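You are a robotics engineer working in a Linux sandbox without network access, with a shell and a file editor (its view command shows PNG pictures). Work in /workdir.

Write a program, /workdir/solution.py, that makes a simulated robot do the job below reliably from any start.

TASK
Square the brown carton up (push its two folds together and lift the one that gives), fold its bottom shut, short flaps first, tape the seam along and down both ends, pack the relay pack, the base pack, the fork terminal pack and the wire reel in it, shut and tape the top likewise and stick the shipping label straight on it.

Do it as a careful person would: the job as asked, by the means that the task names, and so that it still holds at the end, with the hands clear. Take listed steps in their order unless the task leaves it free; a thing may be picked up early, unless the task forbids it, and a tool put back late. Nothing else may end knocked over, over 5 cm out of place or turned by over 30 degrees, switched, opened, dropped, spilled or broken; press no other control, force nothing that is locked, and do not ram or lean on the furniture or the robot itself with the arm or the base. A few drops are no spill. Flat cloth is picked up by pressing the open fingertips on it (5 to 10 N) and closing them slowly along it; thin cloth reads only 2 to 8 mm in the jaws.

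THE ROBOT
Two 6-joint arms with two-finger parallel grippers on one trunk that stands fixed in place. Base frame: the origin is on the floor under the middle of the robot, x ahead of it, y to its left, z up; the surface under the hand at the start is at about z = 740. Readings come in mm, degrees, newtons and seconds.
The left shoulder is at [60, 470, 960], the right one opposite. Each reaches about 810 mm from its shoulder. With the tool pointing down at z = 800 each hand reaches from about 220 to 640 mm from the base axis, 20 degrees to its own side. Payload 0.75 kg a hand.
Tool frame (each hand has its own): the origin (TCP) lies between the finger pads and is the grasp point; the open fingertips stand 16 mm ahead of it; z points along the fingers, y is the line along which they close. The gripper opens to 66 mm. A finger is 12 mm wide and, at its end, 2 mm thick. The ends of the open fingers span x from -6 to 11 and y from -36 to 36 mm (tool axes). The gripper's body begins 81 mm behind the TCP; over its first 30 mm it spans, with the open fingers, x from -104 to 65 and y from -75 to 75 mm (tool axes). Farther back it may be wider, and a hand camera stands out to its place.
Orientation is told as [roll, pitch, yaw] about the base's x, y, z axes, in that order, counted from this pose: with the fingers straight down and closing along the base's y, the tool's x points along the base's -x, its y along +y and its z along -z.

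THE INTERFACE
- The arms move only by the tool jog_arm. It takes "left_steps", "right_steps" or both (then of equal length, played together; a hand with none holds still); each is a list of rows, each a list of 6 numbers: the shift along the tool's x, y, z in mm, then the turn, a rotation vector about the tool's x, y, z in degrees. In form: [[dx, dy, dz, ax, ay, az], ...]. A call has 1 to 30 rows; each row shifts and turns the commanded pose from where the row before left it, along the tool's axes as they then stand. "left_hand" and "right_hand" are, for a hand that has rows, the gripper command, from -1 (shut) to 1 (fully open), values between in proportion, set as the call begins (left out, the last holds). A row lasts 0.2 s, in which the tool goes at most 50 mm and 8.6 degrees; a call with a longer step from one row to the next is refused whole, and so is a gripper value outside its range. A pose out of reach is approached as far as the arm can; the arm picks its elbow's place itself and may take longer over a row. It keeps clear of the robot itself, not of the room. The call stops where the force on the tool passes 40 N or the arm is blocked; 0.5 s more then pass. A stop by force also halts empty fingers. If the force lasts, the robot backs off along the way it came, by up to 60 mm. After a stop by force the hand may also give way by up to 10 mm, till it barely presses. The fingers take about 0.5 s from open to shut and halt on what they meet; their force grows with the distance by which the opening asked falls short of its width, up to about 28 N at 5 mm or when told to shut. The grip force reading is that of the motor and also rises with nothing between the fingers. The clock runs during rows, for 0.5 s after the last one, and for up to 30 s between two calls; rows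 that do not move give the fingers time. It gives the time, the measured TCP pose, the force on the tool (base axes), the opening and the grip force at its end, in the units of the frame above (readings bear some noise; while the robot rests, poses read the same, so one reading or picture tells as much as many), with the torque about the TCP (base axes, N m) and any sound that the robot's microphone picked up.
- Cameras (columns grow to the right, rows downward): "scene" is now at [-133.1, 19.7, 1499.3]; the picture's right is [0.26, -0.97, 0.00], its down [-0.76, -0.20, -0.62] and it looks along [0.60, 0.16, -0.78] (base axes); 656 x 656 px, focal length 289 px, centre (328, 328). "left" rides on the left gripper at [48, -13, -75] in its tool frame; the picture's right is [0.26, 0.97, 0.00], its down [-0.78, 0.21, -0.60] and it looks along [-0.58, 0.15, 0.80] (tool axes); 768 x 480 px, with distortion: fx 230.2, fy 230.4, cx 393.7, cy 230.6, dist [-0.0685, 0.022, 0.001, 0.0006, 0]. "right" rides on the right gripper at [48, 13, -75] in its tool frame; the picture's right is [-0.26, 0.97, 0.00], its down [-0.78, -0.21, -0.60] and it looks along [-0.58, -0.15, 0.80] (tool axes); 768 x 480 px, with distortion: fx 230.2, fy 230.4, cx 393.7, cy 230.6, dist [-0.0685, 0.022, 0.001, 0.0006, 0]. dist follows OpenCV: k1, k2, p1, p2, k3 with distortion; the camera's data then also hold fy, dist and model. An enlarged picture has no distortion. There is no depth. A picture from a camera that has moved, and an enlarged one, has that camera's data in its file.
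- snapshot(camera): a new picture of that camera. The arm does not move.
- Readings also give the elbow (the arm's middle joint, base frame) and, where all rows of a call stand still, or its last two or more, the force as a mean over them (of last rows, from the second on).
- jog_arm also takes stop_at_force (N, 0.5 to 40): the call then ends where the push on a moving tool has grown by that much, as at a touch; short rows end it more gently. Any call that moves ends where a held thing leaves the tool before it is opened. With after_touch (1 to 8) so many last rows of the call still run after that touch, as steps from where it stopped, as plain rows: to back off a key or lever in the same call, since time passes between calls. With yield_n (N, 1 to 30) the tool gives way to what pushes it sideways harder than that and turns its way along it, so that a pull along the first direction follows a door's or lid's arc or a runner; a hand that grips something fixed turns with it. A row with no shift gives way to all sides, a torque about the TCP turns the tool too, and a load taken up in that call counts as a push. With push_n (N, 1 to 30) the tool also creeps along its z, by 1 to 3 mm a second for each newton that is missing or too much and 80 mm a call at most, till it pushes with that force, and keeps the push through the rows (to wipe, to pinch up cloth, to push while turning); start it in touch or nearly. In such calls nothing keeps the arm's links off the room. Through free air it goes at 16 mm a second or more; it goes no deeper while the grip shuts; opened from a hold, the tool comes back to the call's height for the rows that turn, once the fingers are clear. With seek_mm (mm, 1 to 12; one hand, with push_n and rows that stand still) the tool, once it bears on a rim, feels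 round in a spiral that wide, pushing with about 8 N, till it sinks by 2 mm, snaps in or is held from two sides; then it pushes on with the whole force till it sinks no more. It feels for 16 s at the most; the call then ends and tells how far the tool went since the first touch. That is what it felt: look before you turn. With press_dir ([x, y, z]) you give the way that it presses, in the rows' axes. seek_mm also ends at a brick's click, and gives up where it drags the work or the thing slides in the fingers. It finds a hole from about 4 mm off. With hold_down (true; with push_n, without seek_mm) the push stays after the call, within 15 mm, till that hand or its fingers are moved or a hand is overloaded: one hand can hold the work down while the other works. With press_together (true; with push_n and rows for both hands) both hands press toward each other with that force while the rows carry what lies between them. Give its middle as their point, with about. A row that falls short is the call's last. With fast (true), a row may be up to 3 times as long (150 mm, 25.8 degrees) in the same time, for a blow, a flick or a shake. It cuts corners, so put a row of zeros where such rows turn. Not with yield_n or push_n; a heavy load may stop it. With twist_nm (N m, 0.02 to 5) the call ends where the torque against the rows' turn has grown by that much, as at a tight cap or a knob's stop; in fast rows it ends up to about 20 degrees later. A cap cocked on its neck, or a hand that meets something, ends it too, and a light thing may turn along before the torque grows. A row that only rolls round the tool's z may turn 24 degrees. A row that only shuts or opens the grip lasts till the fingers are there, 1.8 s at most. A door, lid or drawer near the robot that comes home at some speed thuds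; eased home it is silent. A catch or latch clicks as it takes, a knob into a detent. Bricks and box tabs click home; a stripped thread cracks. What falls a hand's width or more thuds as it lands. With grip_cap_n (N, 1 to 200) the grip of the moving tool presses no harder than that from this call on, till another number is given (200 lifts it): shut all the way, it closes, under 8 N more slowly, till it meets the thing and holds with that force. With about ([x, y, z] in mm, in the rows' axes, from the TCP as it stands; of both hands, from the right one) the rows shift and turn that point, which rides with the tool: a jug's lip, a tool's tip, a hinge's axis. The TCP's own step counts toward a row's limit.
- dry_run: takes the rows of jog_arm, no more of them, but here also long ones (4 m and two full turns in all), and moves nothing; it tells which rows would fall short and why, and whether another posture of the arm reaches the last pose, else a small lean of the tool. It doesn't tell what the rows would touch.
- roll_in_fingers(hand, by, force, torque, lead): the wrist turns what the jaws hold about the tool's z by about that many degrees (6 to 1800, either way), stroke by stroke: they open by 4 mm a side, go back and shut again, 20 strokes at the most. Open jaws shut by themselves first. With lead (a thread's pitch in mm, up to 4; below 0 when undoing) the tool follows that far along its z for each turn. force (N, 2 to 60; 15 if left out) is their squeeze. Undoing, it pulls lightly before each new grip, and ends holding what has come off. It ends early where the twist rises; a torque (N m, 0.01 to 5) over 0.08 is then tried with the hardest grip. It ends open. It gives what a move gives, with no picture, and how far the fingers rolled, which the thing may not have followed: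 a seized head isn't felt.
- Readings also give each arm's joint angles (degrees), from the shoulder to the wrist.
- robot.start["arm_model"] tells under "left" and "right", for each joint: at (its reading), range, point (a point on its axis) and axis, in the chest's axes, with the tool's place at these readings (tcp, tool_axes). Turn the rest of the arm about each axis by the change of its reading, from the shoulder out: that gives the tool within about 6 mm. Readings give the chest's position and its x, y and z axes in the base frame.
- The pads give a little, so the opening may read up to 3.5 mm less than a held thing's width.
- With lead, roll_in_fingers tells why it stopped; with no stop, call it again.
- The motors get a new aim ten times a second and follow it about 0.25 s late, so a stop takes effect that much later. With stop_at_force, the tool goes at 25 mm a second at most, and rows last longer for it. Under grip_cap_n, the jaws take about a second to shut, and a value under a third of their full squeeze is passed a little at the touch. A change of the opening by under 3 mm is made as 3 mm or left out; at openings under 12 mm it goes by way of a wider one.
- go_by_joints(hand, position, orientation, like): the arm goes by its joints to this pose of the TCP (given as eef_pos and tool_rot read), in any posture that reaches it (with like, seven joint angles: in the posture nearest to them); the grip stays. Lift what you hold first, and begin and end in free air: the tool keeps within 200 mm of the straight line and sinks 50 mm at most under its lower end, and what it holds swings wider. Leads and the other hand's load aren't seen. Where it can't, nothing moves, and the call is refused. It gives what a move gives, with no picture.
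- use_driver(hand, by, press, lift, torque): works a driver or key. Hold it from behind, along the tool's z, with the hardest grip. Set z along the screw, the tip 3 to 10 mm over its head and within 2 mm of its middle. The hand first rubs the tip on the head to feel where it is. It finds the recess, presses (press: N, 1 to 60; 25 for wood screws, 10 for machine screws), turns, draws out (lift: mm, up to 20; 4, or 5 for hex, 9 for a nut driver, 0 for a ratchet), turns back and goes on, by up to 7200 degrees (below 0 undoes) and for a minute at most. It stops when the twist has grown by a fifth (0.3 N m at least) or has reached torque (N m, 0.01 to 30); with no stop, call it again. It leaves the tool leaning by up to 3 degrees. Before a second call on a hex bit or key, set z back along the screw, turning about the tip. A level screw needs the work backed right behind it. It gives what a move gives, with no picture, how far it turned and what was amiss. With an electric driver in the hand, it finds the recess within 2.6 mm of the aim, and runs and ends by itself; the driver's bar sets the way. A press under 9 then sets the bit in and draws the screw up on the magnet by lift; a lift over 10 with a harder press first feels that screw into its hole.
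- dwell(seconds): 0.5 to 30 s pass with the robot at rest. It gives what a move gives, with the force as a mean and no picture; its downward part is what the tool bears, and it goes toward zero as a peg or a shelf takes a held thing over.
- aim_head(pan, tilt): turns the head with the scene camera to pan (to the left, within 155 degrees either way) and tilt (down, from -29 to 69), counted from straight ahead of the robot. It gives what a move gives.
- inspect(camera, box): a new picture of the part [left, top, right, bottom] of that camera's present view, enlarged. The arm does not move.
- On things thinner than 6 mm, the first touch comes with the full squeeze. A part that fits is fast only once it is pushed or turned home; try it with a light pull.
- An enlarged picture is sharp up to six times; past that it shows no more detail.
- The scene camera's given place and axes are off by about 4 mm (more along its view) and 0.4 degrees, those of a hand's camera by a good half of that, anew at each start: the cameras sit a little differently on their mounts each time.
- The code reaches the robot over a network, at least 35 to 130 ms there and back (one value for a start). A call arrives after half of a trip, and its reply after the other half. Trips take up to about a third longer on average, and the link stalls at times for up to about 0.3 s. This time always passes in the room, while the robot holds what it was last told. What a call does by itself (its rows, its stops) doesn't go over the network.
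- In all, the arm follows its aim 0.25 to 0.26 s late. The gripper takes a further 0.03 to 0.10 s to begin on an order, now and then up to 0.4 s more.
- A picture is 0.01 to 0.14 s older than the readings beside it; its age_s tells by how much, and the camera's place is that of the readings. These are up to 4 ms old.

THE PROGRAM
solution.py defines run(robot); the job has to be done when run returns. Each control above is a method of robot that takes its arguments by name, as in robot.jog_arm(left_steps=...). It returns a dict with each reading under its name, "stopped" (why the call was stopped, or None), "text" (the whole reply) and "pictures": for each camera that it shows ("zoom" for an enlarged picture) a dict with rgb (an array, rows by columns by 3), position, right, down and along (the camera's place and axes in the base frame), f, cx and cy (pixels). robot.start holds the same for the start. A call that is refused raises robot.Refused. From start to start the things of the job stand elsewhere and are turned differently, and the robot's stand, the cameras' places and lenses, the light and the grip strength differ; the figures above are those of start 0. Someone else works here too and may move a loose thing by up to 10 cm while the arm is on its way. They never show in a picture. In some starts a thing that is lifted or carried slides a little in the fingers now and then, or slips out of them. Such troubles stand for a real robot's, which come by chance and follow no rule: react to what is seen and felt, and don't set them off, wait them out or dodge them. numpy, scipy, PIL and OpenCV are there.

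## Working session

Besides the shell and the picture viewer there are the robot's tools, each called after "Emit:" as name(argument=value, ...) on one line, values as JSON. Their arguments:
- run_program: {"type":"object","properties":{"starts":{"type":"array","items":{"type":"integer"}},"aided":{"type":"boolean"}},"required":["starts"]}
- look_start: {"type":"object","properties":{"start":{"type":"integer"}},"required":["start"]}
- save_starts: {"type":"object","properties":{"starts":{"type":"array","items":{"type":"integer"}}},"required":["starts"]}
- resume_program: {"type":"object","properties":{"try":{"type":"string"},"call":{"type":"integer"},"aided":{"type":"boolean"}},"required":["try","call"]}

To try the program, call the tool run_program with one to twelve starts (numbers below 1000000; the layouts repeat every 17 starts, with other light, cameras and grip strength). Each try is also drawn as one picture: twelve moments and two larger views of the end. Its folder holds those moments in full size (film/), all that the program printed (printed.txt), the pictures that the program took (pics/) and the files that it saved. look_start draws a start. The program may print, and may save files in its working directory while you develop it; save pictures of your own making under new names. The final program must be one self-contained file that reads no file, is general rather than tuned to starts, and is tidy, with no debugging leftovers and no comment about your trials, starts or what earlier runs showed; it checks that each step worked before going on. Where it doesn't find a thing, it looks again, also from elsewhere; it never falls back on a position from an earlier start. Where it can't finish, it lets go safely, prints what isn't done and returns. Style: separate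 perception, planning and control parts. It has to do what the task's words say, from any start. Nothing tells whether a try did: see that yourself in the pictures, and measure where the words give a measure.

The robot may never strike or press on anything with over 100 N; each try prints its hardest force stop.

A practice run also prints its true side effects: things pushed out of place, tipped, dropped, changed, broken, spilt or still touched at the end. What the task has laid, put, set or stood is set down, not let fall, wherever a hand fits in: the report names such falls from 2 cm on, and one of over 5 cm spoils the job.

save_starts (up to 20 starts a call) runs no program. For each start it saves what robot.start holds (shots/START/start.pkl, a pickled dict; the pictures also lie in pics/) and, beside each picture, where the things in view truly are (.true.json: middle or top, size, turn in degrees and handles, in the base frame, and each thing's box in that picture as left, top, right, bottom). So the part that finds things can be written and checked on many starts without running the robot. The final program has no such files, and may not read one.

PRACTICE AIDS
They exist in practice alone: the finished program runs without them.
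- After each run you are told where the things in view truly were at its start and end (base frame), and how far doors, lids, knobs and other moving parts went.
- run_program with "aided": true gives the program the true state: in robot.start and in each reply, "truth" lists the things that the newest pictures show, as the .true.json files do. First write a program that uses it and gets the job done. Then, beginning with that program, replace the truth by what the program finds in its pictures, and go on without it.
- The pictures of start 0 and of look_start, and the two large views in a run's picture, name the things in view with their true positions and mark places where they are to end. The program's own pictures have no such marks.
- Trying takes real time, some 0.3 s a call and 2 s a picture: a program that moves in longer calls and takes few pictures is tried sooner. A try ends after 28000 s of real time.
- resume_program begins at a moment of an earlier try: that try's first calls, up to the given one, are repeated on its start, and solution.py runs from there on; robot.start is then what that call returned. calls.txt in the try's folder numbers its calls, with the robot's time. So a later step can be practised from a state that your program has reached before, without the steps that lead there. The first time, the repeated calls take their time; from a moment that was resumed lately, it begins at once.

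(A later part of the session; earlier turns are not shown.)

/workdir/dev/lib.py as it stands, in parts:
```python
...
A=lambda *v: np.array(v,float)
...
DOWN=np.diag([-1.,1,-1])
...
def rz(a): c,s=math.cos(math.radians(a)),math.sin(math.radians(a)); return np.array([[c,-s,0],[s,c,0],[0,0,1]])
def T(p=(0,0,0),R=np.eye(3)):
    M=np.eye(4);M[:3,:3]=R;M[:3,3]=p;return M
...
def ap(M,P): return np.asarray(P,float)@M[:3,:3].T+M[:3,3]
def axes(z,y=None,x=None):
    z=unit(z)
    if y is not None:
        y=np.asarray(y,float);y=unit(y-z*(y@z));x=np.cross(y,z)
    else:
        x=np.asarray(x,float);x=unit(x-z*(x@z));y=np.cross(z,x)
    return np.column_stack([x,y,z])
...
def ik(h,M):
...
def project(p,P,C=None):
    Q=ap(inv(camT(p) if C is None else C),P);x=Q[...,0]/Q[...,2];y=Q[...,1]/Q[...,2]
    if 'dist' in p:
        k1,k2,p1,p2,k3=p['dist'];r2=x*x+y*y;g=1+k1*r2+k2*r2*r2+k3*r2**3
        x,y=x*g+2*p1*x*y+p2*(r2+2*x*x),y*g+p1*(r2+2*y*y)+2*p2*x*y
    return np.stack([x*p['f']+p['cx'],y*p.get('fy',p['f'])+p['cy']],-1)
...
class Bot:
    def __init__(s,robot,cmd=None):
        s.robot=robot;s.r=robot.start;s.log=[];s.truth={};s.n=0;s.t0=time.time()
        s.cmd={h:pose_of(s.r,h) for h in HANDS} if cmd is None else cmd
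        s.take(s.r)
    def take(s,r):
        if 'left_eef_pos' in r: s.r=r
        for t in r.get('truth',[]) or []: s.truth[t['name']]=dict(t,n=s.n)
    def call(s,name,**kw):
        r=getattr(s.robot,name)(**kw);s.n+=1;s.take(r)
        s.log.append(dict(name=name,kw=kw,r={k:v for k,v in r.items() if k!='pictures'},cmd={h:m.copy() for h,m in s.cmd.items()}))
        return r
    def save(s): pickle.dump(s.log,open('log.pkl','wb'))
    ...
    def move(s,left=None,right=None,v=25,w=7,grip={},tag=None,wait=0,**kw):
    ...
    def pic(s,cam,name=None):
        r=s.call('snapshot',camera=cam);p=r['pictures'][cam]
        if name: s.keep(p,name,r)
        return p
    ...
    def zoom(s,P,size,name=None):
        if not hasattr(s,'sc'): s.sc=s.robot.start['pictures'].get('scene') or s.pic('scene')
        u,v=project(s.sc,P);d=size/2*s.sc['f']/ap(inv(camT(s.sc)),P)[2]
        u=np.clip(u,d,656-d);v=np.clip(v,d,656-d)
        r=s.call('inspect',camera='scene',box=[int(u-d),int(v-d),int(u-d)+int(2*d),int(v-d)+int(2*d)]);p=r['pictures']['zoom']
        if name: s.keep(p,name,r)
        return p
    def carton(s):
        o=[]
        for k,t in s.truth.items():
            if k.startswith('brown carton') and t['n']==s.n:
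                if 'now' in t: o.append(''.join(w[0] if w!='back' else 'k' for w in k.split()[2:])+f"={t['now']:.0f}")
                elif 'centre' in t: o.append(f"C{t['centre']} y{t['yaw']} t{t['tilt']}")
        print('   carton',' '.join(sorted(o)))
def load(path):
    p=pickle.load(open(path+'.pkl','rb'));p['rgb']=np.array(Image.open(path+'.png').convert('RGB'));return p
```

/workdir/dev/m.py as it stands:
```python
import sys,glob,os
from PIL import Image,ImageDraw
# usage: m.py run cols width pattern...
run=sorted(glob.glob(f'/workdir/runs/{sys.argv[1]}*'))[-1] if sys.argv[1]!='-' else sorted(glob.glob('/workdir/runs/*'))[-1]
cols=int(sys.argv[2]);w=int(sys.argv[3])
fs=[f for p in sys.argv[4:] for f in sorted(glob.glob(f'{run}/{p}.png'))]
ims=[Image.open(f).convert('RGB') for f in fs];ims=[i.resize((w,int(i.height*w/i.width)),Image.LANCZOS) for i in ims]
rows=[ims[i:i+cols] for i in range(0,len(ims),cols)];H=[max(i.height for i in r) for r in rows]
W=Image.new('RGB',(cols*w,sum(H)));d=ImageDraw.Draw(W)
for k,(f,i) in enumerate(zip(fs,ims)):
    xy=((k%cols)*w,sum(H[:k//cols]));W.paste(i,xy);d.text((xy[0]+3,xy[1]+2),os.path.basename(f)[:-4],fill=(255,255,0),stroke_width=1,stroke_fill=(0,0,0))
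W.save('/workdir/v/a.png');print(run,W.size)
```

View /workdir/v/a.png

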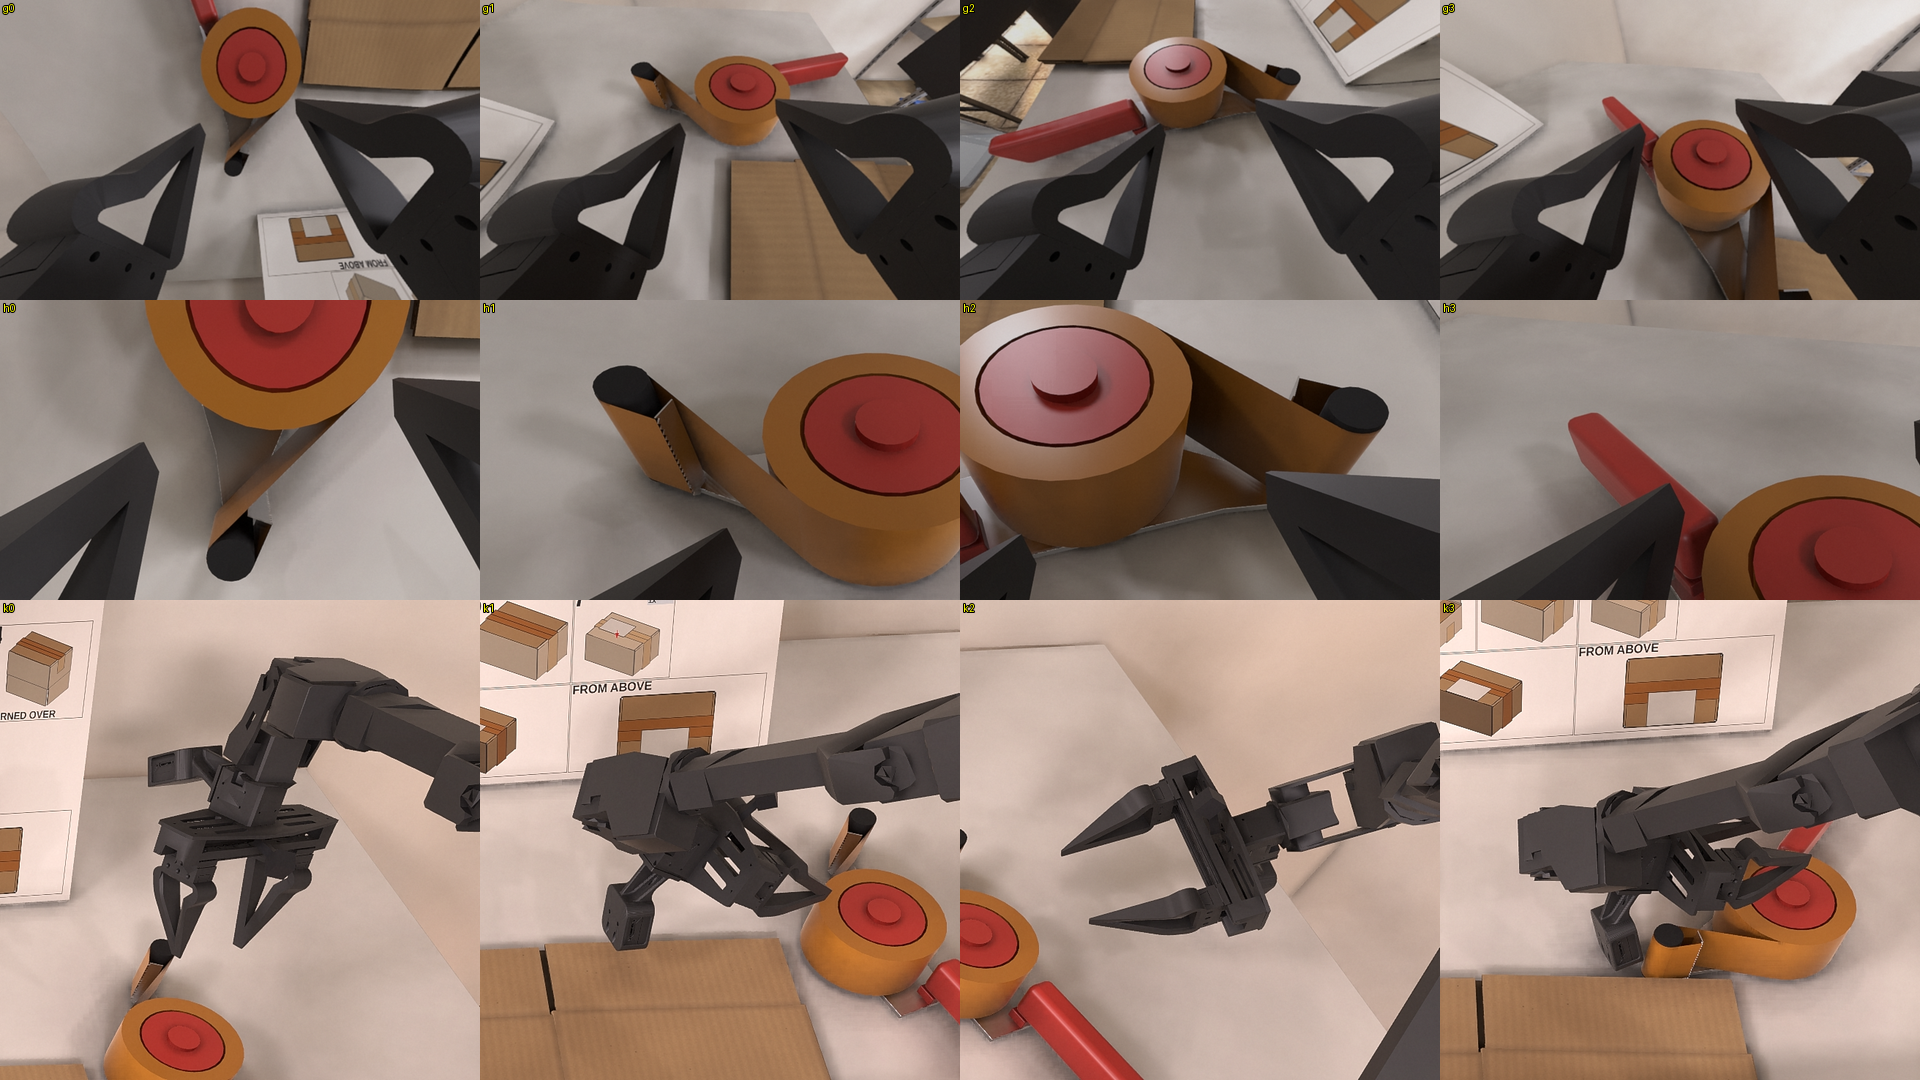

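```bash
cd /workdir; cat > dev/t.py <<'EOF'
from lib import *
import json
p=json.load(open('/workdir/runs/002_start16/pics/009_zoom.json'));im=cv2.imread('/workdir/runs/002_start16/z5.png')
# rectify in gun frame at z=794
G=T((421,-537,0),rz(18))
out=[]
for z in (794,783):
    u,v=np.meshgrid(np.arange(-180,180,.25),np.arange(80,-80,-.25))
    uv=project(p,ap(G,np.stack([u,v,u*0+z],-1))).astype(np.float32)
    o=cv2.remap(im,uv[...,0],uv[...,1],cv2.INTER_CUBIC)
    for k in range(-180,180,20): cv2.line(o,((k+180)*4,0),((k+180)*4,640),(255,255,255),1);cv2.putText(o,str(k),((k+180)*4,12),0,.4,(0,0,0))
    for k in range(-80,80,20): cv2.line(o,(0,(80-k)*4),(1440,(80-k)*4),(255,255,255),1);cv2.putText(o,str(k),(0,(80-k)*4),0,.4,(0,0,0))
    out.append(o)
cv2.imwrite('/workdir/v/a.png',out[0])
EOF
cd dev; python3 t.py; cd ..
cat > solution.py <<'EOF'
import sys; sys.path.insert(0,'/workdir/dev')
from lib import *
def tip(p,R): return T(np.asarray(p,float)-R[:,2]*16,R)
def run(robot):
    b=Bot(robot)
    try:
        RL=axes((0.25,-.7,-.7),y=(-1,0,0)); RL=RL if RL[2,0]<0 else RL@rz(180)
        RL=axes((0,-.7,-.7),x=(0,0,-1))
        RR=axes((0,.5,-.86),x=(0,0,-1))
        L=tip((400,-50,800),RL);R=tip((400,-455,800),RR)
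        print(ik('left',L),ik('right',R))
        b.move(left=[T((0,0,100))@L,L],right=[T((0,0,100))@R,R],grip={'left':40,'right':40},tag='above')
        b.pic('scene')
        for z in (760,750,745,740,735):
            b.move(left=tip((400,-50,z),RL),right=tip((400,-455,z),RR),v=8,tag=f'z{z}')
        b.zoom(A(400,-250,800),600,'a0')
        b.move(left=tip((400,-65,737),RL),right=tip((400,-435,737),RR),v=4,tag='in');b.carton()
        b.move(left=tip((400,-72,737),RL),right=tip((400,-426,737),RR),v=4,tag='in');b.carton()
        for a in (5,10,20,35,50,65,80,90):
            r=150-8*max(0,1-a/60)
            b.move(right=tip((400,-285-r*math.cos(math.radians(a)),737+r*math.sin(math.radians(a))),RR),v=5,tag=f'a{a}');b.carton()
            if a in(20,50,90): b.zoom(A(400,-250,800),600,f'a{a}')
    finally: b.save()
EOF
```

```text
(no output)
```

View /workdir/v/a.png

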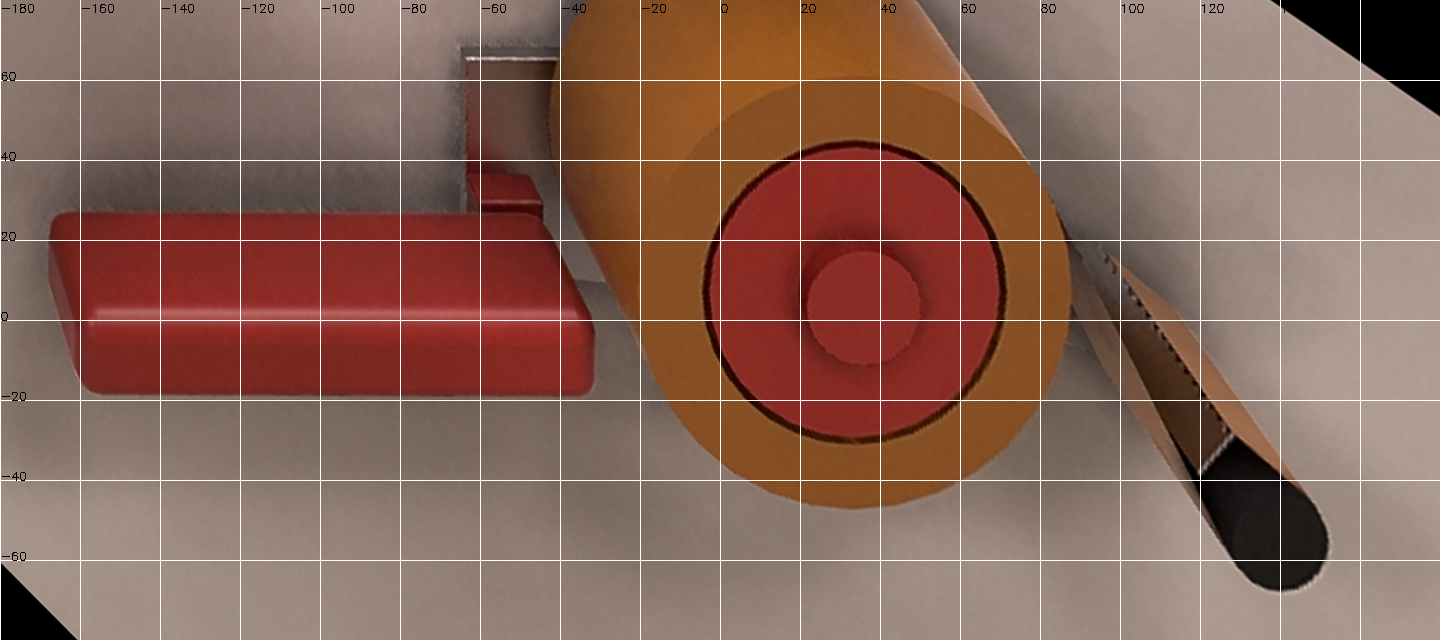

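Emit:
run_program(starts=[15], aided=true)

```text
start 15: the program ran to its end; ended at 28 s after 21 calls; force stops 0; side effects: spares carton right is still touched; spares carton back is still touched; spares carton left is still touched; spares label is still touched; picture: runs/004_start15/film.png
truly, at the start (base frame, mm): brown carton middle [400.0, -175.0, 742.0], turned -90.0 degrees; relay pack middle [312.0, 54.0, 759.0], turned 12.0 degrees; brown carton inside top [355.0, -175.0, 818.0], turned -90.0 degrees; base pack middle [346.0, 180.0, 757.0], turned -156.0 degrees; fork terminal pack middle [425.0, 30.0, 755.0], turned -93.0 degrees; wire reel middle [434.0, 217.0, 758.0], turned -105.0 degrees; shipping label middle [530.0, 60.0, 815.0], turned -90.0 degrees; brown carton back wall middle [400.0, -325.0, 751.0], turned to 178.0 degrees (shut 90.0, open 0.0); brown carton back bottom flap middle [311.0, -325.0, 751.0], turned to 0.0 degrees (shut 90.0, open 0.0); brown carton front bottom flap middle [311.0, -175.0, 742.0], turned to 0.0 degrees (shut 90.0, open 0.0); brown carton left wall middle [400.0, -140.0, 748.0], turned to 2.0 degrees (shut 90.0, open 0.0); brown carton back top flap middle [489.0, -325.0, 751.0], turned to 0.0 degrees (shut 90.0, open 0.0); brown carton left bottom flap middle [315.0, -140.0, 748.0], turned to 0.0 degrees (shut 90.0, open 0.0); brown carton front top flap middle [489.0, -175.0, 742.0], turned to 0.0 degrees (shut 90.0, open 0.0); brown carton left top flap middle [485.0, -140.0, 748.0], turned to 0.0 degrees (shut 90.0, open 0.0); label feeder middle [556.0, 60.0, 777.0], turned -90.0 degrees
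truly, at the end (base frame, mm): brown carton middle [402.0, -185.0, 742.0], turned -92.0 degrees; relay pack middle [312.0, 54.0, 759.0], turned 12.0 degrees; brown carton inside top [358.0, -184.0, 818.0], turned -92.0 degrees; base pack middle [346.0, 180.0, 757.0], turned -156.0 degrees; fork terminal pack middle [435.0, 28.0, 755.0], turned -94.0 degrees; wire reel middle [434.0, 217.0, 758.0], turned -105.0 degrees; shipping label middle [530.0, 60.0, 818.0], turned -90.0 degrees; brown carton left wall middle [406.0, -69.0, 818.0], turned to 93.2 degrees (shut 90.0, open 0.0); brown carton right wall middle [399.0, -293.0, 819.0], turned to 93.2 degrees (shut 90.0, open 0.0); brown carton left top flap middle [491.0, -72.0, 818.0], turned to -0.0 degrees (shut 90.0, open 0.0); brown carton left bottom flap middle [321.0, -67.0, 818.0], turned to -0.0 degrees (shut 90.0, open 0.0); brown carton right top flap middle [484.0, -296.0, 818.0], turned to -0.0 degrees (shut 90.0, open 0.0); brown carton back wall middle [402.0, -177.0, 895.0], turned to 86.9 degrees (shut 90.0, open 0.0); brown carton right bottom flap middle [314.0, -290.0, 818.0], turned to -0.0 degrees (shut 90.0, open 0.0); brown carton back top flap middle [491.0, -180.0, 895.0], turned to 0.0 degrees (shut 90.0, open 0.0); brown carton back bottom flap middle [314.0, -174.0, 895.0], turned to 0.0 degrees (shut 90.0, open 0.0)
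truly, parts that move: brown carton back wall turns from 90 (shut) to 0 (open) degrees: 178 at the start, 86.9 to 178 on the way, 86.9 at the end; brown carton back bottom flap turns from 90 (shut) to 0 (open) degrees: 0 at the start, 0 to 0 on the way, 0 at the end; brown carton front bottom flap turns from 90 (shut) to 0 (open) degrees: 0 at the start, 0 to 0 on the way, 0 at the end; brown carton left wall turns from 90 (shut) to 0 (open) degrees: 2 at the start, 2 to 93.2 on the way, 93.2 at the end; brown carton back top flap turns from 90 (shut) to 0 (open) degrees: 0 at the start, 0 to 0 on the way, 0 at the end; brown carton left bottom flap turns from 90 (shut) to 0 (open) degrees: 0 at the start, 0 to 0 on the way, -0 at the end; brown carton front top flap turns from 90 (shut) to 0 (open) degrees: 0 at the start, 0 to 0 on the way, 0 at the end; brown carton left top flap turns from 90 (shut) to 0 (open) degrees: 0 at the start, 0 to 0 on the way, -0 at the end
#6 z740 t9 r p[ 403.7 -457.6  764.3] e[ 3.7  5.4 10.5] re[ 0.8 -1.1  0.1] F[-9.   1.6 20.1] o39.2  
#7 z735 t10 l p[401.1 -41.5 761.9] e[ 1.1 -2.8 15.6] re[-1.3 -0.2 -0.3] F[-9.4 12.7 17.4] o41.0  
#7 z735 t10 r p[ 407.1 -458.1  763.7] e[ 7.1  4.9 14.9] re[ 0.8 -1.8  0.1] F[-10.9   0.7  25.8] o39.0  
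#9 in t12 l p[410.7 -49.5 761.7] e[10.7  4.2 13.4] re[-1.  -0.4  0.6] F[-11.1  19.2  15.2] o40.8  
#9 in t12 r p[ 410.  -445.   760.4] e[10.  -2.   9.6] re[ 0.5 -2.  -0.4] F[-1.6 -2.3 15. ] o39.6  
   carton C[400.0, -175.0, 742.0] y-90.0 t0 ftf=0 kbf=0 ktf=0 kw=178 lbf=0 ltf=0 lw=2 rbf=-0
#10 in t13 l p[414.4 -52.8 761.8] e[14.4  7.9 13.5] re[-0.9 -0.5  0.8] F[-12.2  21.7  17.4] o40.8  
#10 in t13 r p[ 412.4 -445.8  759.6] e[ 12.4 -11.8   8.8] re[-0.1 -2.6 -1.1] F[ 1.  -9.5 14.9] o39.6  
   carton C[402.0, -176.0, 742.0] y-90.0 t0 fbf=0 ftf=0 ktf=0 kw=178 lbf=0 ltf=0 lw=2 rbf=-0
#11 a5 t14 r p[ 407.3 -446.1  761.6] e[  7.3 -10.9  -1.7] re[-0.2 -1.3 -1.2] F[ 5.1 -9.9 -3.9] o40.0  
   carton C[403.0, -176.0, 742.0] y-91.0 t0 ftf=0 kbf=0 ktf=0 kw=178 lbf=0 ltf=0 lw=2 rbf=-0
#12 a10 t15 r p[ 404.  -445.6  771.7] e[  4.  -11.4  -4. ] re[-0.2 -0.7 -1.3] F[ 6.  -9.3 -6.5] o40.0  
   carton C[403.0, -176.0, 745.0] y-91.0 t2 ftf=0 kbf=0 ktf=0 kw=178 lbf=0 ltf=0 lw=2 rbf=-0
#13 a20 t17 r p[ 403.8 -444.3  797.6] e[  3.8 -15.3  -2.7] re[-0.2 -0.4 -1.9] F[  1.9 -10.4  -5.7] o40.0  
   carton C[403.0, -176.0, 752.0] y-91.0 t6 ftf=0 kbf=0 ktf=0 kw=178 lbf=0 ltf=0 lw=2 rbf=-0
#15 a35 t20 r p[ 404.7 -439.   832.5] e[  4.7 -25.8  -2.5] re[-0.8 -0.8 -2.8] F[ -0.3 -15.1  -3.9] o39.8  
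   carton C[403.0, -175.0, 763.0] y-90.0 t11 ftf=0 kbf=0 ktf=0 kw=178 lbf=0 ltf=0 lw=2 rbf=-0
#16 a50 t22 r p[ 403.  -402.2  864.5] e[  3.  -13.6  -0.2] re[-0.1 -0.3 -1.6] F[-0.8 -8.8  0.7] o39.8  
   carton C[403.0, -179.0, 742.0] y-91.0 t0 fbf=0 ftf=0 kbf=0 ktf=0 kw=134 lbf=-0 ltf=-0 lw=46 rbf=-0
#18 a65 t24 r p[ 405.3 -370.3  888.8] e[  5.3 -13.9   2. ] re[ 0.2 -0.6 -1.9] F[-2.2 -8.4  5.6] o40.0  
   carton C[403.0, -180.0, 742.0] y-91.0 t0 fbf=0 ftf=0 kbf=0 ktf=0 kw=118 lbf=-0 ltf=-0 lw=62 rbf=-0
#19 a80 t27 r p[ 405.9 -327.3  905. ] e[ 5.9 -8.2  6.4] re[ 0.6 -0.9 -1.5] F[-2.8 -5.1  7.1] o39.8  
   carton C[403.0, -181.0, 742.0] y-91.0 t0 fbf=0 ftf=0 kbf=0 ktf=0 kw=100 lbf=-0 ltf=-0 lw=80 rbf=-0
#20 a90 t28 r p[ 403.9 -298.2  907.8] e[ 3.9 -5.2  7. ] re[ 0.7 -0.8 -1.1] F[-4.3 -3.5  5.7] o39.8  
   carton C[402.0, -185.0, 742.0] y-92.0 t0 fbf=0 ftf=0 kbf=0 ktf=0 kw=87 lbf=-0 ltf=-0 lw=93 rbf=-0
```

```bash
cd /workdir; cat >> dev/lib.py <<'EOF'
def tip(p,R): return T(np.asarray(p,float)-R[:,2]*16,R)
def resumed(robot,run,call):
    import glob
    log=pickle.load(open(glob.glob(f'/workdir/runs/{run}*/log.pkl')[0],'rb'))[:call]
    b=Bot(robot,dict(log[-1]['cmd']));b.log=log;b.n=call
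    for e in log: b.take(e['r'])
    b.take(robot.start)
    return b
cs=lambda a:(math.cos(math.radians(a)),math.sin(math.radians(a)))
EOF
sed -i "s/s.cmd={h:pose_of(s.r,h) for h in HANDS} if cmd is None else cmd/s.cmd=cmd or {h:pose_of(s.r,h) for h in HANDS}/" dev/lib.py
cat > solution.py <<'EOF'
import sys; sys.path.insert(0,'/workdir/dev')
from lib import *
def run(robot):
    b=resumed(robot,'004',20)
    try:
        RL=axes((0,-.7,-.7),x=(0,0,-1))
        RR=axes((0,.5,-.86),x=(0,0,-1))
        b.pic('scene')
        b.move(right=[tip((400,-350,900),RR),tip((400,-440,900),RR)],v=5,tag='rel');b.carton()
        for i in range(2): b.call('dwell',seconds=10);b.carton()
        b.zoom(A(400,-250,800),600,'b0')
        b.move(left=tip((400,-70,742),axes((0,-.8,-.6),x=(0,0,1))@rz(180)),right=[tip((400,-440,850),RR),tip((400,-295,880),RR)],v=8,tag='again');b.carton()
        for y in (-270,-250,-230):
            b.move(right=tip((400,y,875),RR),v=5,tag='over');b.carton()
            b.move(right=tip((400,-370,875),RR),v=10);b.carton()
        b.zoom(A(400,-250,800),600,'b1')
    finally: b.save()
EOF
```

```text
(no output)
```

Emit:
resume_program(try="004_start15", call=20, aided=true)

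```text
start 15: the program ran to its end; ended at 86 s after 15 calls; force stops 0; side effects: none; picture: runs/005_start15/film.png
truly, at the start (base frame, mm): brown carton middle [400.0, -175.0, 742.0], turned -90.0 degrees; relay pack middle [312.0, 54.0, 759.0], turned 12.0 degrees; brown carton inside top [355.0, -175.0, 818.0], turned -90.0 degrees; base pack middle [346.0, 180.0, 757.0], turned -156.0 degrees; fork terminal pack middle [425.0, 30.0, 755.0], turned -93.0 degrees; wire reel middle [434.0, 217.0, 758.0], turned -105.0 degrees; shipping label middle [530.0, 60.0, 815.0], turned -90.0 degrees; brown carton back wall middle [400.0, -325.0, 751.0], turned to 178.0 degrees (shut 90.0, open 0.0); brown carton back bottom flap middle [311.0, -325.0, 751.0], turned to 0.0 degrees (shut 90.0, open 0.0); brown carton front bottom flap middle [311.0, -175.0, 742.0], turned to 0.0 degrees (shut 90.0, open 0.0); brown carton left wall middle [400.0, -140.0, 748.0], turned to 2.0 degrees (shut 90.0, open 0.0); brown carton back top flap middle [489.0, -325.0, 751.0], turned to 0.0 degrees (shut 90.0, open 0.0); brown carton left bottom flap middle [315.0, -140.0, 748.0], turned to 0.0 degrees (shut 90.0, open 0.0); brown carton front top flap middle [489.0, -175.0, 742.0], turned to 0.0 degrees (shut 90.0, open 0.0); brown carton left top flap middle [485.0, -140.0, 748.0], turned to 0.0 degrees (shut 90.0, open 0.0); label feeder middle [556.0, 60.0, 777.0], turned -90.0 degrees
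truly, at the end (base frame, mm): brown carton middle [402.0, -189.0, 742.0], turned -90.0 degrees; relay pack middle [312.0, 54.0, 759.0], turned 12.0 degrees; brown carton inside top [357.0, -189.0, 818.0], turned -90.0 degrees; base pack middle [346.0, 180.0, 757.0], turned -156.0 degrees; fork terminal pack middle [435.0, 28.0, 755.0], turned -94.0 degrees; wire reel middle [434.0, 217.0, 758.0], turned -105.0 degrees; shipping label middle [530.0, 60.0, 815.0], turned -90.0 degrees; brown carton back wall middle [401.0, -311.0, 833.0], turned to 144.5 degrees (shut 90.0, open 0.0); brown carton left wall middle [402.0, -139.0, 789.0], turned to 35.5 degrees (shut 90.0, open 0.0); brown carton right wall middle [401.0, -361.0, 786.0], turned to 35.5 degrees (shut 90.0, open 0.0); brown carton left bottom flap middle [317.0, -139.0, 789.0], turned to -0.0 degrees (shut 90.0, open 0.0); brown carton left top flap middle [487.0, -140.0, 789.0], turned to -0.0 degrees (shut 90.0, open 0.0); brown carton back bottom flap middle [312.0, -311.0, 833.0], turned to 0.0 degrees (shut 90.0, open 0.0); brown carton back top flap middle [490.0, -312.0, 833.0], turned to 0.0 degrees (shut 90.0, open 0.0); brown carton right bottom flap middle [316.0, -361.0, 786.0], turned to -0.0 degrees (shut 90.0, open 0.0); brown carton right top flap middle [486.0, -362.0, 786.0], turned to -0.0 degrees (shut 90.0, open 0.0)
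truly, parts that move: brown carton back wall turns from 90 (shut) to 0 (open) degrees: 178 at the start, 86.9 to 178 on the way, 144.5 at the end; brown carton back bottom flap turns from 90 (shut) to 0 (open) degrees: 0 at the start, 0 to 0 on the way, 0 at the end; brown carton front bottom flap turns from 90 (shut) to 0 (open) degrees: 0 at the start, 0 to 0 on the way, 0 at the end; brown carton left wall turns from 90 (shut) to 0 (open) degrees: 2 at the start, 2 to 93.2 on the way, 35.5 at the end; brown carton back top flap turns from 90 (shut) to 0 (open) degrees: 0 at the start, 0 to 0 on the way, 0 at the end; brown carton left bottom flap turns from 90 (shut) to 0 (open) degrees: 0 at the start, 0 to 0 on the way, -0 at the end; brown carton front top flap turns from 90 (shut) to 0 (open) degrees: 0 at the start, 0 to 0 on the way, 0 at the end; brown carton left top flap turns from 90 (shut) to 0 (open) degrees: 0 at the start, 0 to 0 on the way, -0 at the end
#23 rel t36 r p[ 397.7 -442.8  914.8] e[-2.3  5.2  1. ] re[ 0.8  0.1 -0.1] F[-6.8  3.3 -0.1] o40.0  
   carton C[402.0, -189.0, 742.0] y-90.0 t0 fbf=0 ftf=0 kbf=0 ktf=0 kw=144 lbf=-0 ltf=-0 lw=36 rbf=-0
   carton C[402.0, -189.0, 742.0] y-90.0 t0 fbf=0 ftf=0 kbf=0 ktf=0 kw=144 lbf=-0 ltf=-0 lw=36 rbf=-0
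   carton C[402.0, -189.0, 742.0] y-90.0 t0 fbf=0 ftf=0 kbf=0 ktf=0 kw=144 lbf=-0 ltf=-0 lw=36 rbf=-0
#28 again t64 l p[407.9 -60.3 762.8] e[ 7.9 -3.1 11.2] re[-0.9 -0.6  0.6] F[ 1.1 -1.4  5.6] o40.2  
#28 again t64 r p[ 395.8 -301.9  888.7] e[-4.2  1.1 -5.1] re[0.  1.  0.1] F[-1.3 -1.3 -4.3] o40.0  
   carton C[402.0, -189.0, 742.0] y-90.0 t0 fbf=0 ftf=0 kbf=0 ktf=0 kw=144 lbf=-0 ltf=-0 lw=36 rbf=-0
#29 over t65 r p[ 398.6 -277.   891. ] e[-1.4  1.   2.2] re[ 0.2 -0.1 -0.1] F[-7.  -3.8  1.5] o40.0  
   carton C[402.0, -189.0, 742.0] y-90.0 t0 fbf=0 ftf=0 kbf=0 ktf=0 kw=144 lbf=-0 ltf=-0 lw=36 rbf=-0
   carton C[402.0, -189.0, 742.0] y-90.0 t0 fbf=0 ftf=0 kbf=0 ktf=0 kw=144 lbf=-0 ltf=-0 lw=36 rbf=-0
#31 over t73 r p[ 400.1 -259.5  889.7] e[ 0.1 -1.5  0.9] re[ 0.2 -0.  -0.1] F[-7.1 -3.5  1. ] o40.0  
   carton C[402.0, -189.0, 742.0] y-90.0 t0 fbf=0 ftf=0 kbf=0 ktf=0 kw=144 lbf=-0 ltf=-0 lw=36 rbf=-0
   carton C[402.0, -189.0, 742.0] y-90.0 t0 fbf=0 ftf=0 kbf=0 ktf=0 kw=144 lbf=-0 ltf=-0 lw=36 rbf=-0
#33 over t83 r p[ 399.7 -239.5  889.8] e[-0.3 -1.5  1. ] re[ 0.2 -0.  -0.2] F[-7.7 -3.5  1. ] o40.0  
   carton C[402.0, -189.0, 742.0] y-90.0 t0 fbf=0 ftf=0 kbf=0 ktf=0 kw=144 lbf=-0 ltf=-0 lw=36 rbf=-0
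   carton C[402.0, -189.0, 742.0] y-90.0 t0 fbf=0 ftf=0 kbf=0 ktf=0 kw=144 lbf=-0 ltf=-0 lw=36 rbf=-0
```

```bash
cd /workdir; cp runs/004*/a*.png runs/005*/; python3 dev/m.py - 3 480 'a*' 'b?'; cat runs/005*/calls.txt | tail -5
```

```text
/workdir/runs/005_start15 (1440, 960)
31 73.4 s jog_arm
32 76.4 s jog_arm
33 82.6 s jog_arm
34 86.0 s jog_arm
35 86.0 s inspect
```

View /workdir/v/a.png

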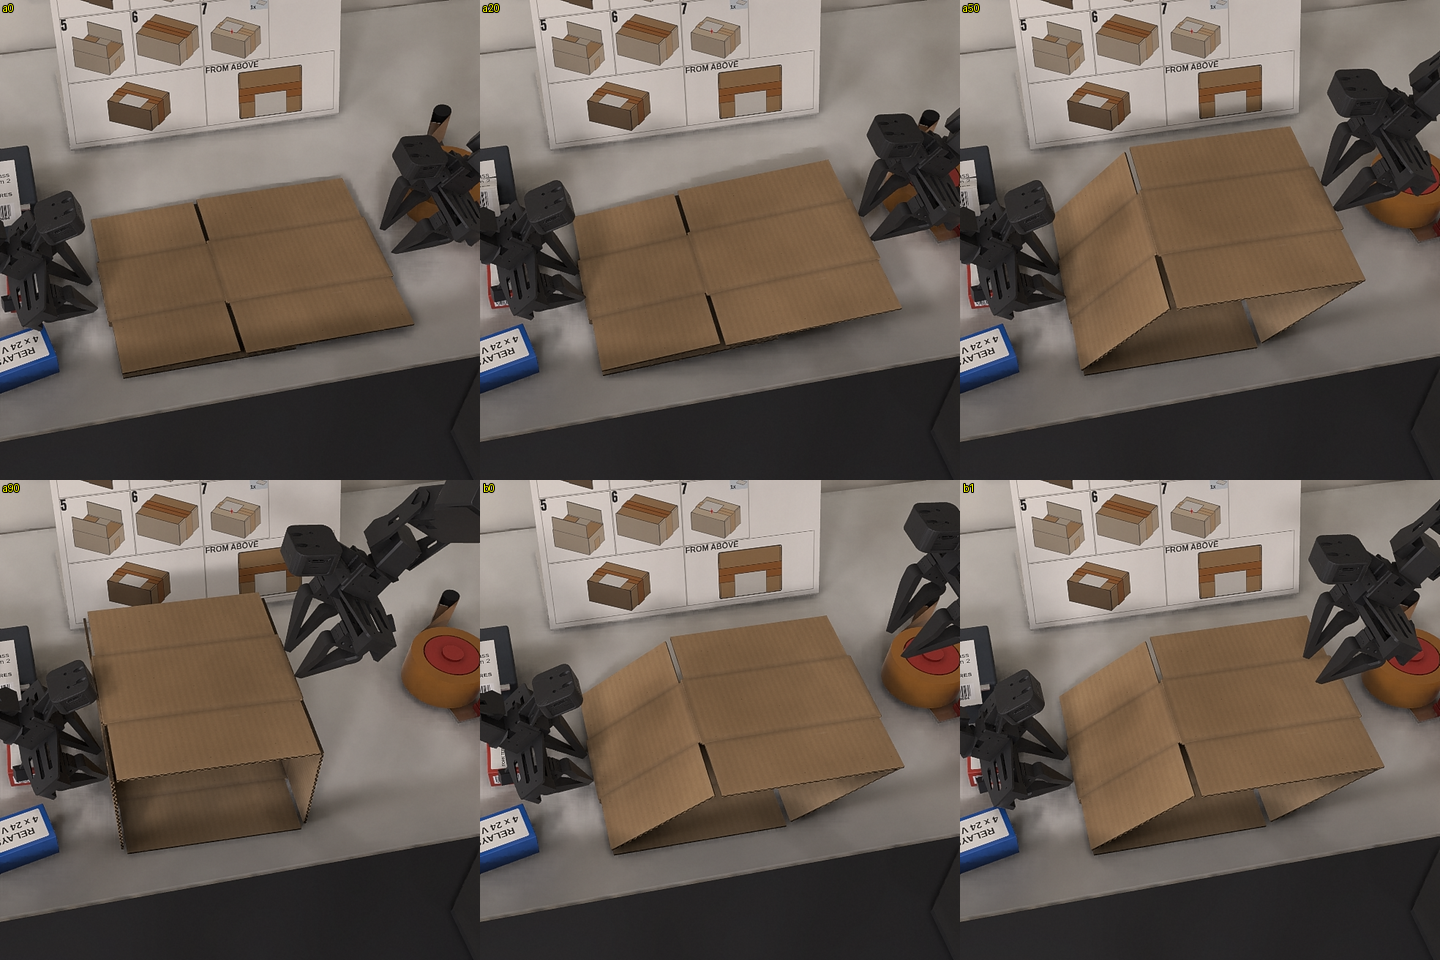

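```bash
cd /workdir; cat > solution.py <<'EOF'
import sys; sys.path.insert(0,'/workdir/dev')
from lib import *
def run(robot):
    b=Bot(robot)
    try:
        def CF():
            t=b.truth['brown carton inside'];R=rz(t['yaw']+90);return T(A(*t['top'][:2],740)+R@A(44.5,0,0),R)
        # sweep relay pack aside (experiment only), drag carton
        C=CF()
        RR=axes((0,.3,-.95),x=(0,0,-1))
        b.move(right=[C@tip((0,-75,100),RR),C@tip((0,-75,10),RR)],tag='on')
        b.move(right=C@tip((0,-75,-2),RR),v=4,tag='press')
        D=T((410,0,740))
        b.move(right=D@tip((0,-75,-2),RR),v=5,tag='drag');b.carton()
        b.move(right=D@tip((0,-200,200),RR),left=[tip((403,100,900),DOWN@rz(90)),tip((403,110,762),DOWN@rz(90))],grip={'left':40})
        b.move(left=[tip((403,300,762),DOWN@rz(90)),tip((403,280,850),DOWN@rz(90))],v=15)
        b.pic('scene','s0');C=CF()
        RL=axes((0,-.7,-.7),x=(0,0,-1))
        RR=axes((0,.5,-.86),x=(0,0,-1))
        b.move(left=[C@tip((0,130,100),RL),C@tip((0,130,5),RL)],right=[C@tip((0,-280,100),RR),C@tip((0,-280,8),RR)],grip={'left':40,'right':40},v=15,tag='above')
        b.move(left=[C@tip((0,125,0),RL),C@tip((0,103,0),RL)],right=[C@tip((0,-275,0),RR),C@tip((0,-251,0),RR)],v=4,tag='in')
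        b.move(right=[C@tip((0,-110-(150-8*max(0,1-a/60))*cs(a)[0],-3+(150-8*max(0,1-a/60))*cs(a)[1]),RR) for a in range(5,66,10)],v=6,tag='up');b.carton()
        b.move(right=C@tip((0,-280,120),RR),left=C@tip((-100,150,100),RL),v=10);b.pic('scene','s1');b.carton();C=CF()
        RP=axes((.62,-.35,-.7),y=(0,1,0))@rz(0)
        RP=axes((.65,-.3,-.65),x=(0,0,-1))
        print(ik('left',C@tip((-115,-30,0),RP)))
        b.move(left=[C@tip((-170,100,100),RP),C@tip((-170,-30,80),RP),C@tip((-112,-30,20),RP)],v=15)
        b.move(left=C@tip((-112,-30,0),RP),right=[C@tip((0,-290,20),RR)],v=6,tag='pin');b.zoom(A(400,0,800),600,'b0')
    finally: b.save()
EOF
```

```text
(no output)
```

Emit:
run_program(starts=[10], aided=true)

```text
start 10: the program ran to its end; ended at 41 s after 15 calls; force stops 0; side effects: none; picture: runs/006_start10/film.png
truly, at the start (base frame, mm): brown carton middle [475.0, -16.0, 742.0], turned -96.0 degrees; relay pack middle [403.0, 147.0, 759.0], turned -83.0 degrees; brown carton inside top [430.0, -11.0, 818.0], turned -96.0 degrees; base pack middle [348.0, 294.0, 757.0], turned -166.0 degrees; fork terminal pack middle [436.0, 254.0, 755.0], turned -13.0 degrees; wire reel middle [490.0, 353.0, 758.0], turned 61.0 degrees; shipping label middle [575.0, 216.0, 815.0], turned -96.0 degrees; brown carton front bottom flap middle [386.0, -6.0, 742.0], turned to 0.0 degrees (shut 90.0, open 0.0); brown carton left bottom flap middle [394.0, 28.0, 748.0], turned to 0.0 degrees (shut 90.0, open 0.0); brown carton back bottom flap middle [371.0, -156.0, 751.0], turned to 0.0 degrees (shut 90.0, open 0.0); brown carton left wall middle [479.0, 19.0, 748.0], turned to 2.0 degrees (shut 90.0, open 0.0); brown carton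 back wall middle [459.0, -165.0, 751.0], turned to 178.0 degrees (shut 90.0, open 0.0); label feeder middle [601.0, 214.0, 777.0], turned -96.0 degrees; brown carton left top flap middle [563.0, 10.0, 748.0], turned to 0.0 degrees (shut 90.0, open 0.0); brown carton front top flap middle [563.0, -25.0, 742.0], turned to 0.0 degrees (shut 90.0, open 0.0); brown carton back top flap middle [547.0, -174.0, 751.0], turned to 0.0 degrees (shut 90.0, open 0.0)
truly, at the end (base frame, mm): brown carton middle [434.0, -17.0, 742.0], turned -97.0 degrees; relay pack middle [410.0, 329.0, 759.0], turned -91.0 degrees; brown carton inside top [390.0, -11.0, 818.0], turned -97.0 degrees; base pack middle [322.0, 367.0, 757.0], turned -130.0 degrees; fork terminal pack middle [440.0, 387.0, 755.0], turned -1.0 degrees; wire reel middle [490.0, 353.0, 758.0], turned 61.0 degrees; shipping label middle [575.0, 216.0, 815.0], turned -96.0 degrees; brown carton right wall middle [411.0, -201.0, 744.0], turned to 2.0 degrees (shut 90.0, open 0.0); brown carton right top flap middle [495.0, -211.0, 744.0], turned to 0.0 degrees (shut 90.0, open 0.0); brown carton left bottom flap middle [354.0, 29.0, 748.0], turned to 0.1 degrees (shut 90.0, open 0.0); brown carton right bottom flap middle [327.0, -190.0, 744.0], turned to 0.0 degrees (shut 90.0, open 0.0); brown carton back wall middle [415.0, -166.0, 751.0], turned to 178.0 degrees (shut 90.0, open 0.0); red tape gun middle [472.0, -420.0, 769.0], turned 3.0 degrees; brown carton front bottom flap middle [346.0, -6.0, 742.0], turned to 0.0 degrees (shut 90.0, open 0.0); brown carton back top flap middle [503.0, -177.0, 751.0], turned to 0.4 degrees (shut 90.0, open 0.0); brown carton back bottom flap middle [327.0, -155.0, 751.0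], turned to 0.4 degrees (shut 90.0, open 0.0)
truly, parts that move: brown carton front bottom flap turns from 90 (shut) to 0 (open) degrees: 0 at the start, 0 to 0 on the way, 0 at the end; brown carton left bottom flap turns from 90 (shut) to 0 (open) degrees: 0 at the start, 0 to 0.1 on the way, 0.1 at the end; brown carton back bottom flap turns from 90 (shut) to 0 (open) degrees: 0 at the start, 0 to 0.4 on the way, 0.4 at the end; brown carton left wall turns from 90 (shut) to 0 (open) degrees: 2 at the start, 2 to 2 on the way, 2 at the end; brown carton back wall turns from 90 (shut) to 0 (open) degrees: 178 at the start, 178 to 178 on the way, 178 at the end; brown carton left top flap turns from 90 (shut) to 0 (open) degrees: 0 at the start, 0 to 0.1 on the way, 0.1 at the end; brown carton front top flap turns from 90 (shut) to 0 (open) degrees: 0 at the start, 0 to 0 on the way, 0 at the end; brown carton back top flap turns from 90 (shut) to 0 (open) degrees: 0 at the start, 0 to 0.4 on the way, 0.4 at the end
#1 on t4 r p[465.7 -90.7 773.2] e[-0.2  4.3  7.9] re[ 0.8 -0.3  0. ] F[-2.3 -0.9  6.5] o65.8  
#2 press t5 r p[467.7 -89.2 772.5] e[ 1.8  5.8 19.2] re[ 1.3 -0.8 -0.1] F[-9.1 -7.8 17.4] o65.3  
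#3 drag t8 r p[436.9 -83.1 773.7] e[26.9 -3.3 20.4] re[ 2.4 -2.  -2.9] F[12.4  3.5 12. ] o65.1  
   carton C[449.0, -10.0, 742.0] y-96.0 t0 fbf=0 ftf=0 kbf=0 ktf=0 kw=178 lbf=0 ltf=0 lw=2
#7 above t22 l p[450.  121.4 766.8] e[ 0.6 -4.4 10.5] re[-0.5 -0.5 -0.6] F[-13.7   7.2  14.7] o40.0  
#7 above t22 r p[ 397.4 -296.2  765.9] e[0.3 4.1 4.1] re[ 1.2 -0.3  0.2] F[-1.   0.6  4.7] o40.0  
#8 in t24 l p[457.7 109.8 759.9] e[11.6 10.8  8.6] re[-0.5 -0.4  0.9] F[-11.2  12.3  12.4] o39.3  
#8 in t24 r p[ 406.9 -284.6  756.9] e[  6.3 -13.1   3.1] re[ 0.8 -0.4 -1.9] F[ -7.3 -13.1   9.9] o40.0  
#10 up t31 r p[ 406.5 -197.4  881.3] e[-3.6 -2.9 -5.5] re[0.2 0.8 0.1] F[-1.6 -1.7 -3.9] o40.0  
   carton C[434.0, -17.0, 742.0] y-97.0 t0 fbf=0 ftf=0 kbf=0 ktf=0 kw=178 lbf=0 ltf=0 lw=2
   carton C[434.0, -17.0, 742.0] y-97.0 t0 fbf=0 kbf=0 ktf=0 kw=178 lbf=0 ltf=0 lw=2
[array([ 73.9,  45.8,  97.7, -94.8,  29.9, 126.8]), array([ 73.9,  45.8,  97.7,  85.2, -29.9, -53.2])]
#14 pin t41 l p[303.8 126.6 834.7] e[ -5.5 152.9  83.9] re[ -0.2   1.4 -22.9] F[ 2.9 -0.6  4.2] o40.0  
#14 pin t41 r p[ 397.9 -306.7  776.5] e[0.1 5.5 2.7] re[ 1.1 -0.5  0.3] F[1.7 1.  3.6] o40.0
```

```bash
cd /workdir; python3 dev/m.py - 3 480 's?' 'b?'; grep -v '^$' runs/006*/printed.txt | head -12
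```

```text
/workdir/runs/006_start10 (1440, 480)
#1 on t4 r p[465.7 -90.7 773.2] e[-0.2  4.3  7.9] re[ 0.8 -0.3  0. ] F[-2.3 -0.9  6.5] o65.8  
#2 press t5 r p[467.7 -89.2 772.5] e[ 1.8  5.8 19.2] re[ 1.3 -0.8 -0.1] F[-9.1 -7.8 17.4] o65.3  
#3 drag t8 r p[436.9 -83.1 773.7] e[26.9 -3.3 20.4] re[ 2.4 -2.  -2.9] F[12.4  3.5 12. ] o65.1  
   carton C[449.0, -10.0, 742.0] y-96.0 t0 fbf=0 ftf=0 kbf=0 ktf=0 kw=178 lbf=0 ltf=0 lw=2
#7 above t22 l p[450.  121.4 766.8] e[ 0.6 -4.4 10.5] re[-0.5 -0.5 -0.6] F[-13.7   7.2  14.7] o40.0  
#7 above t22 r p[ 397.4 -296.2  765.9] e[0.3 4.1 4.1] re[ 1.2 -0.3  0.2] F[-1.   0.6  4.7] o40.0  
#8 in t24 l p[457.7 109.8 759.9] e[11.6 10.8  8.6] re[-0.5 -0.4  0.9] F[-11.2  12.3  12.4] o39.3  
#8 in t24 r p[ 406.9 -284.6  756.9] e[  6.3 -13.1   3.1] re[ 0.8 -0.4 -1.9] F[ -7.3 -13.1   9.9] o40.0  
#10 up t31 r p[ 406.5 -197.4  881.3] e[-3.6 -2.9 -5.5] re[0.2 0.8 0.1] F[-1.6 -1.7 -3.9] o40.0  
   carton C[434.0, -17.0, 742.0] y-97.0 t0 fbf=0 ftf=0 kbf=0 ktf=0 kw=178 lbf=0 ltf=0 lw=2
   carton C[434.0, -17.0, 742.0] y-97.0 t0 fbf=0 kbf=0 ktf=0 kw=178 lbf=0 ltf=0 lw=2
[array([ 73.9,  45.8,  97.7, -94.8,  29.9, 126.8]), array([ 73.9,  45.8,  97.7,  85.2, -29.9, -53.2])]
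```

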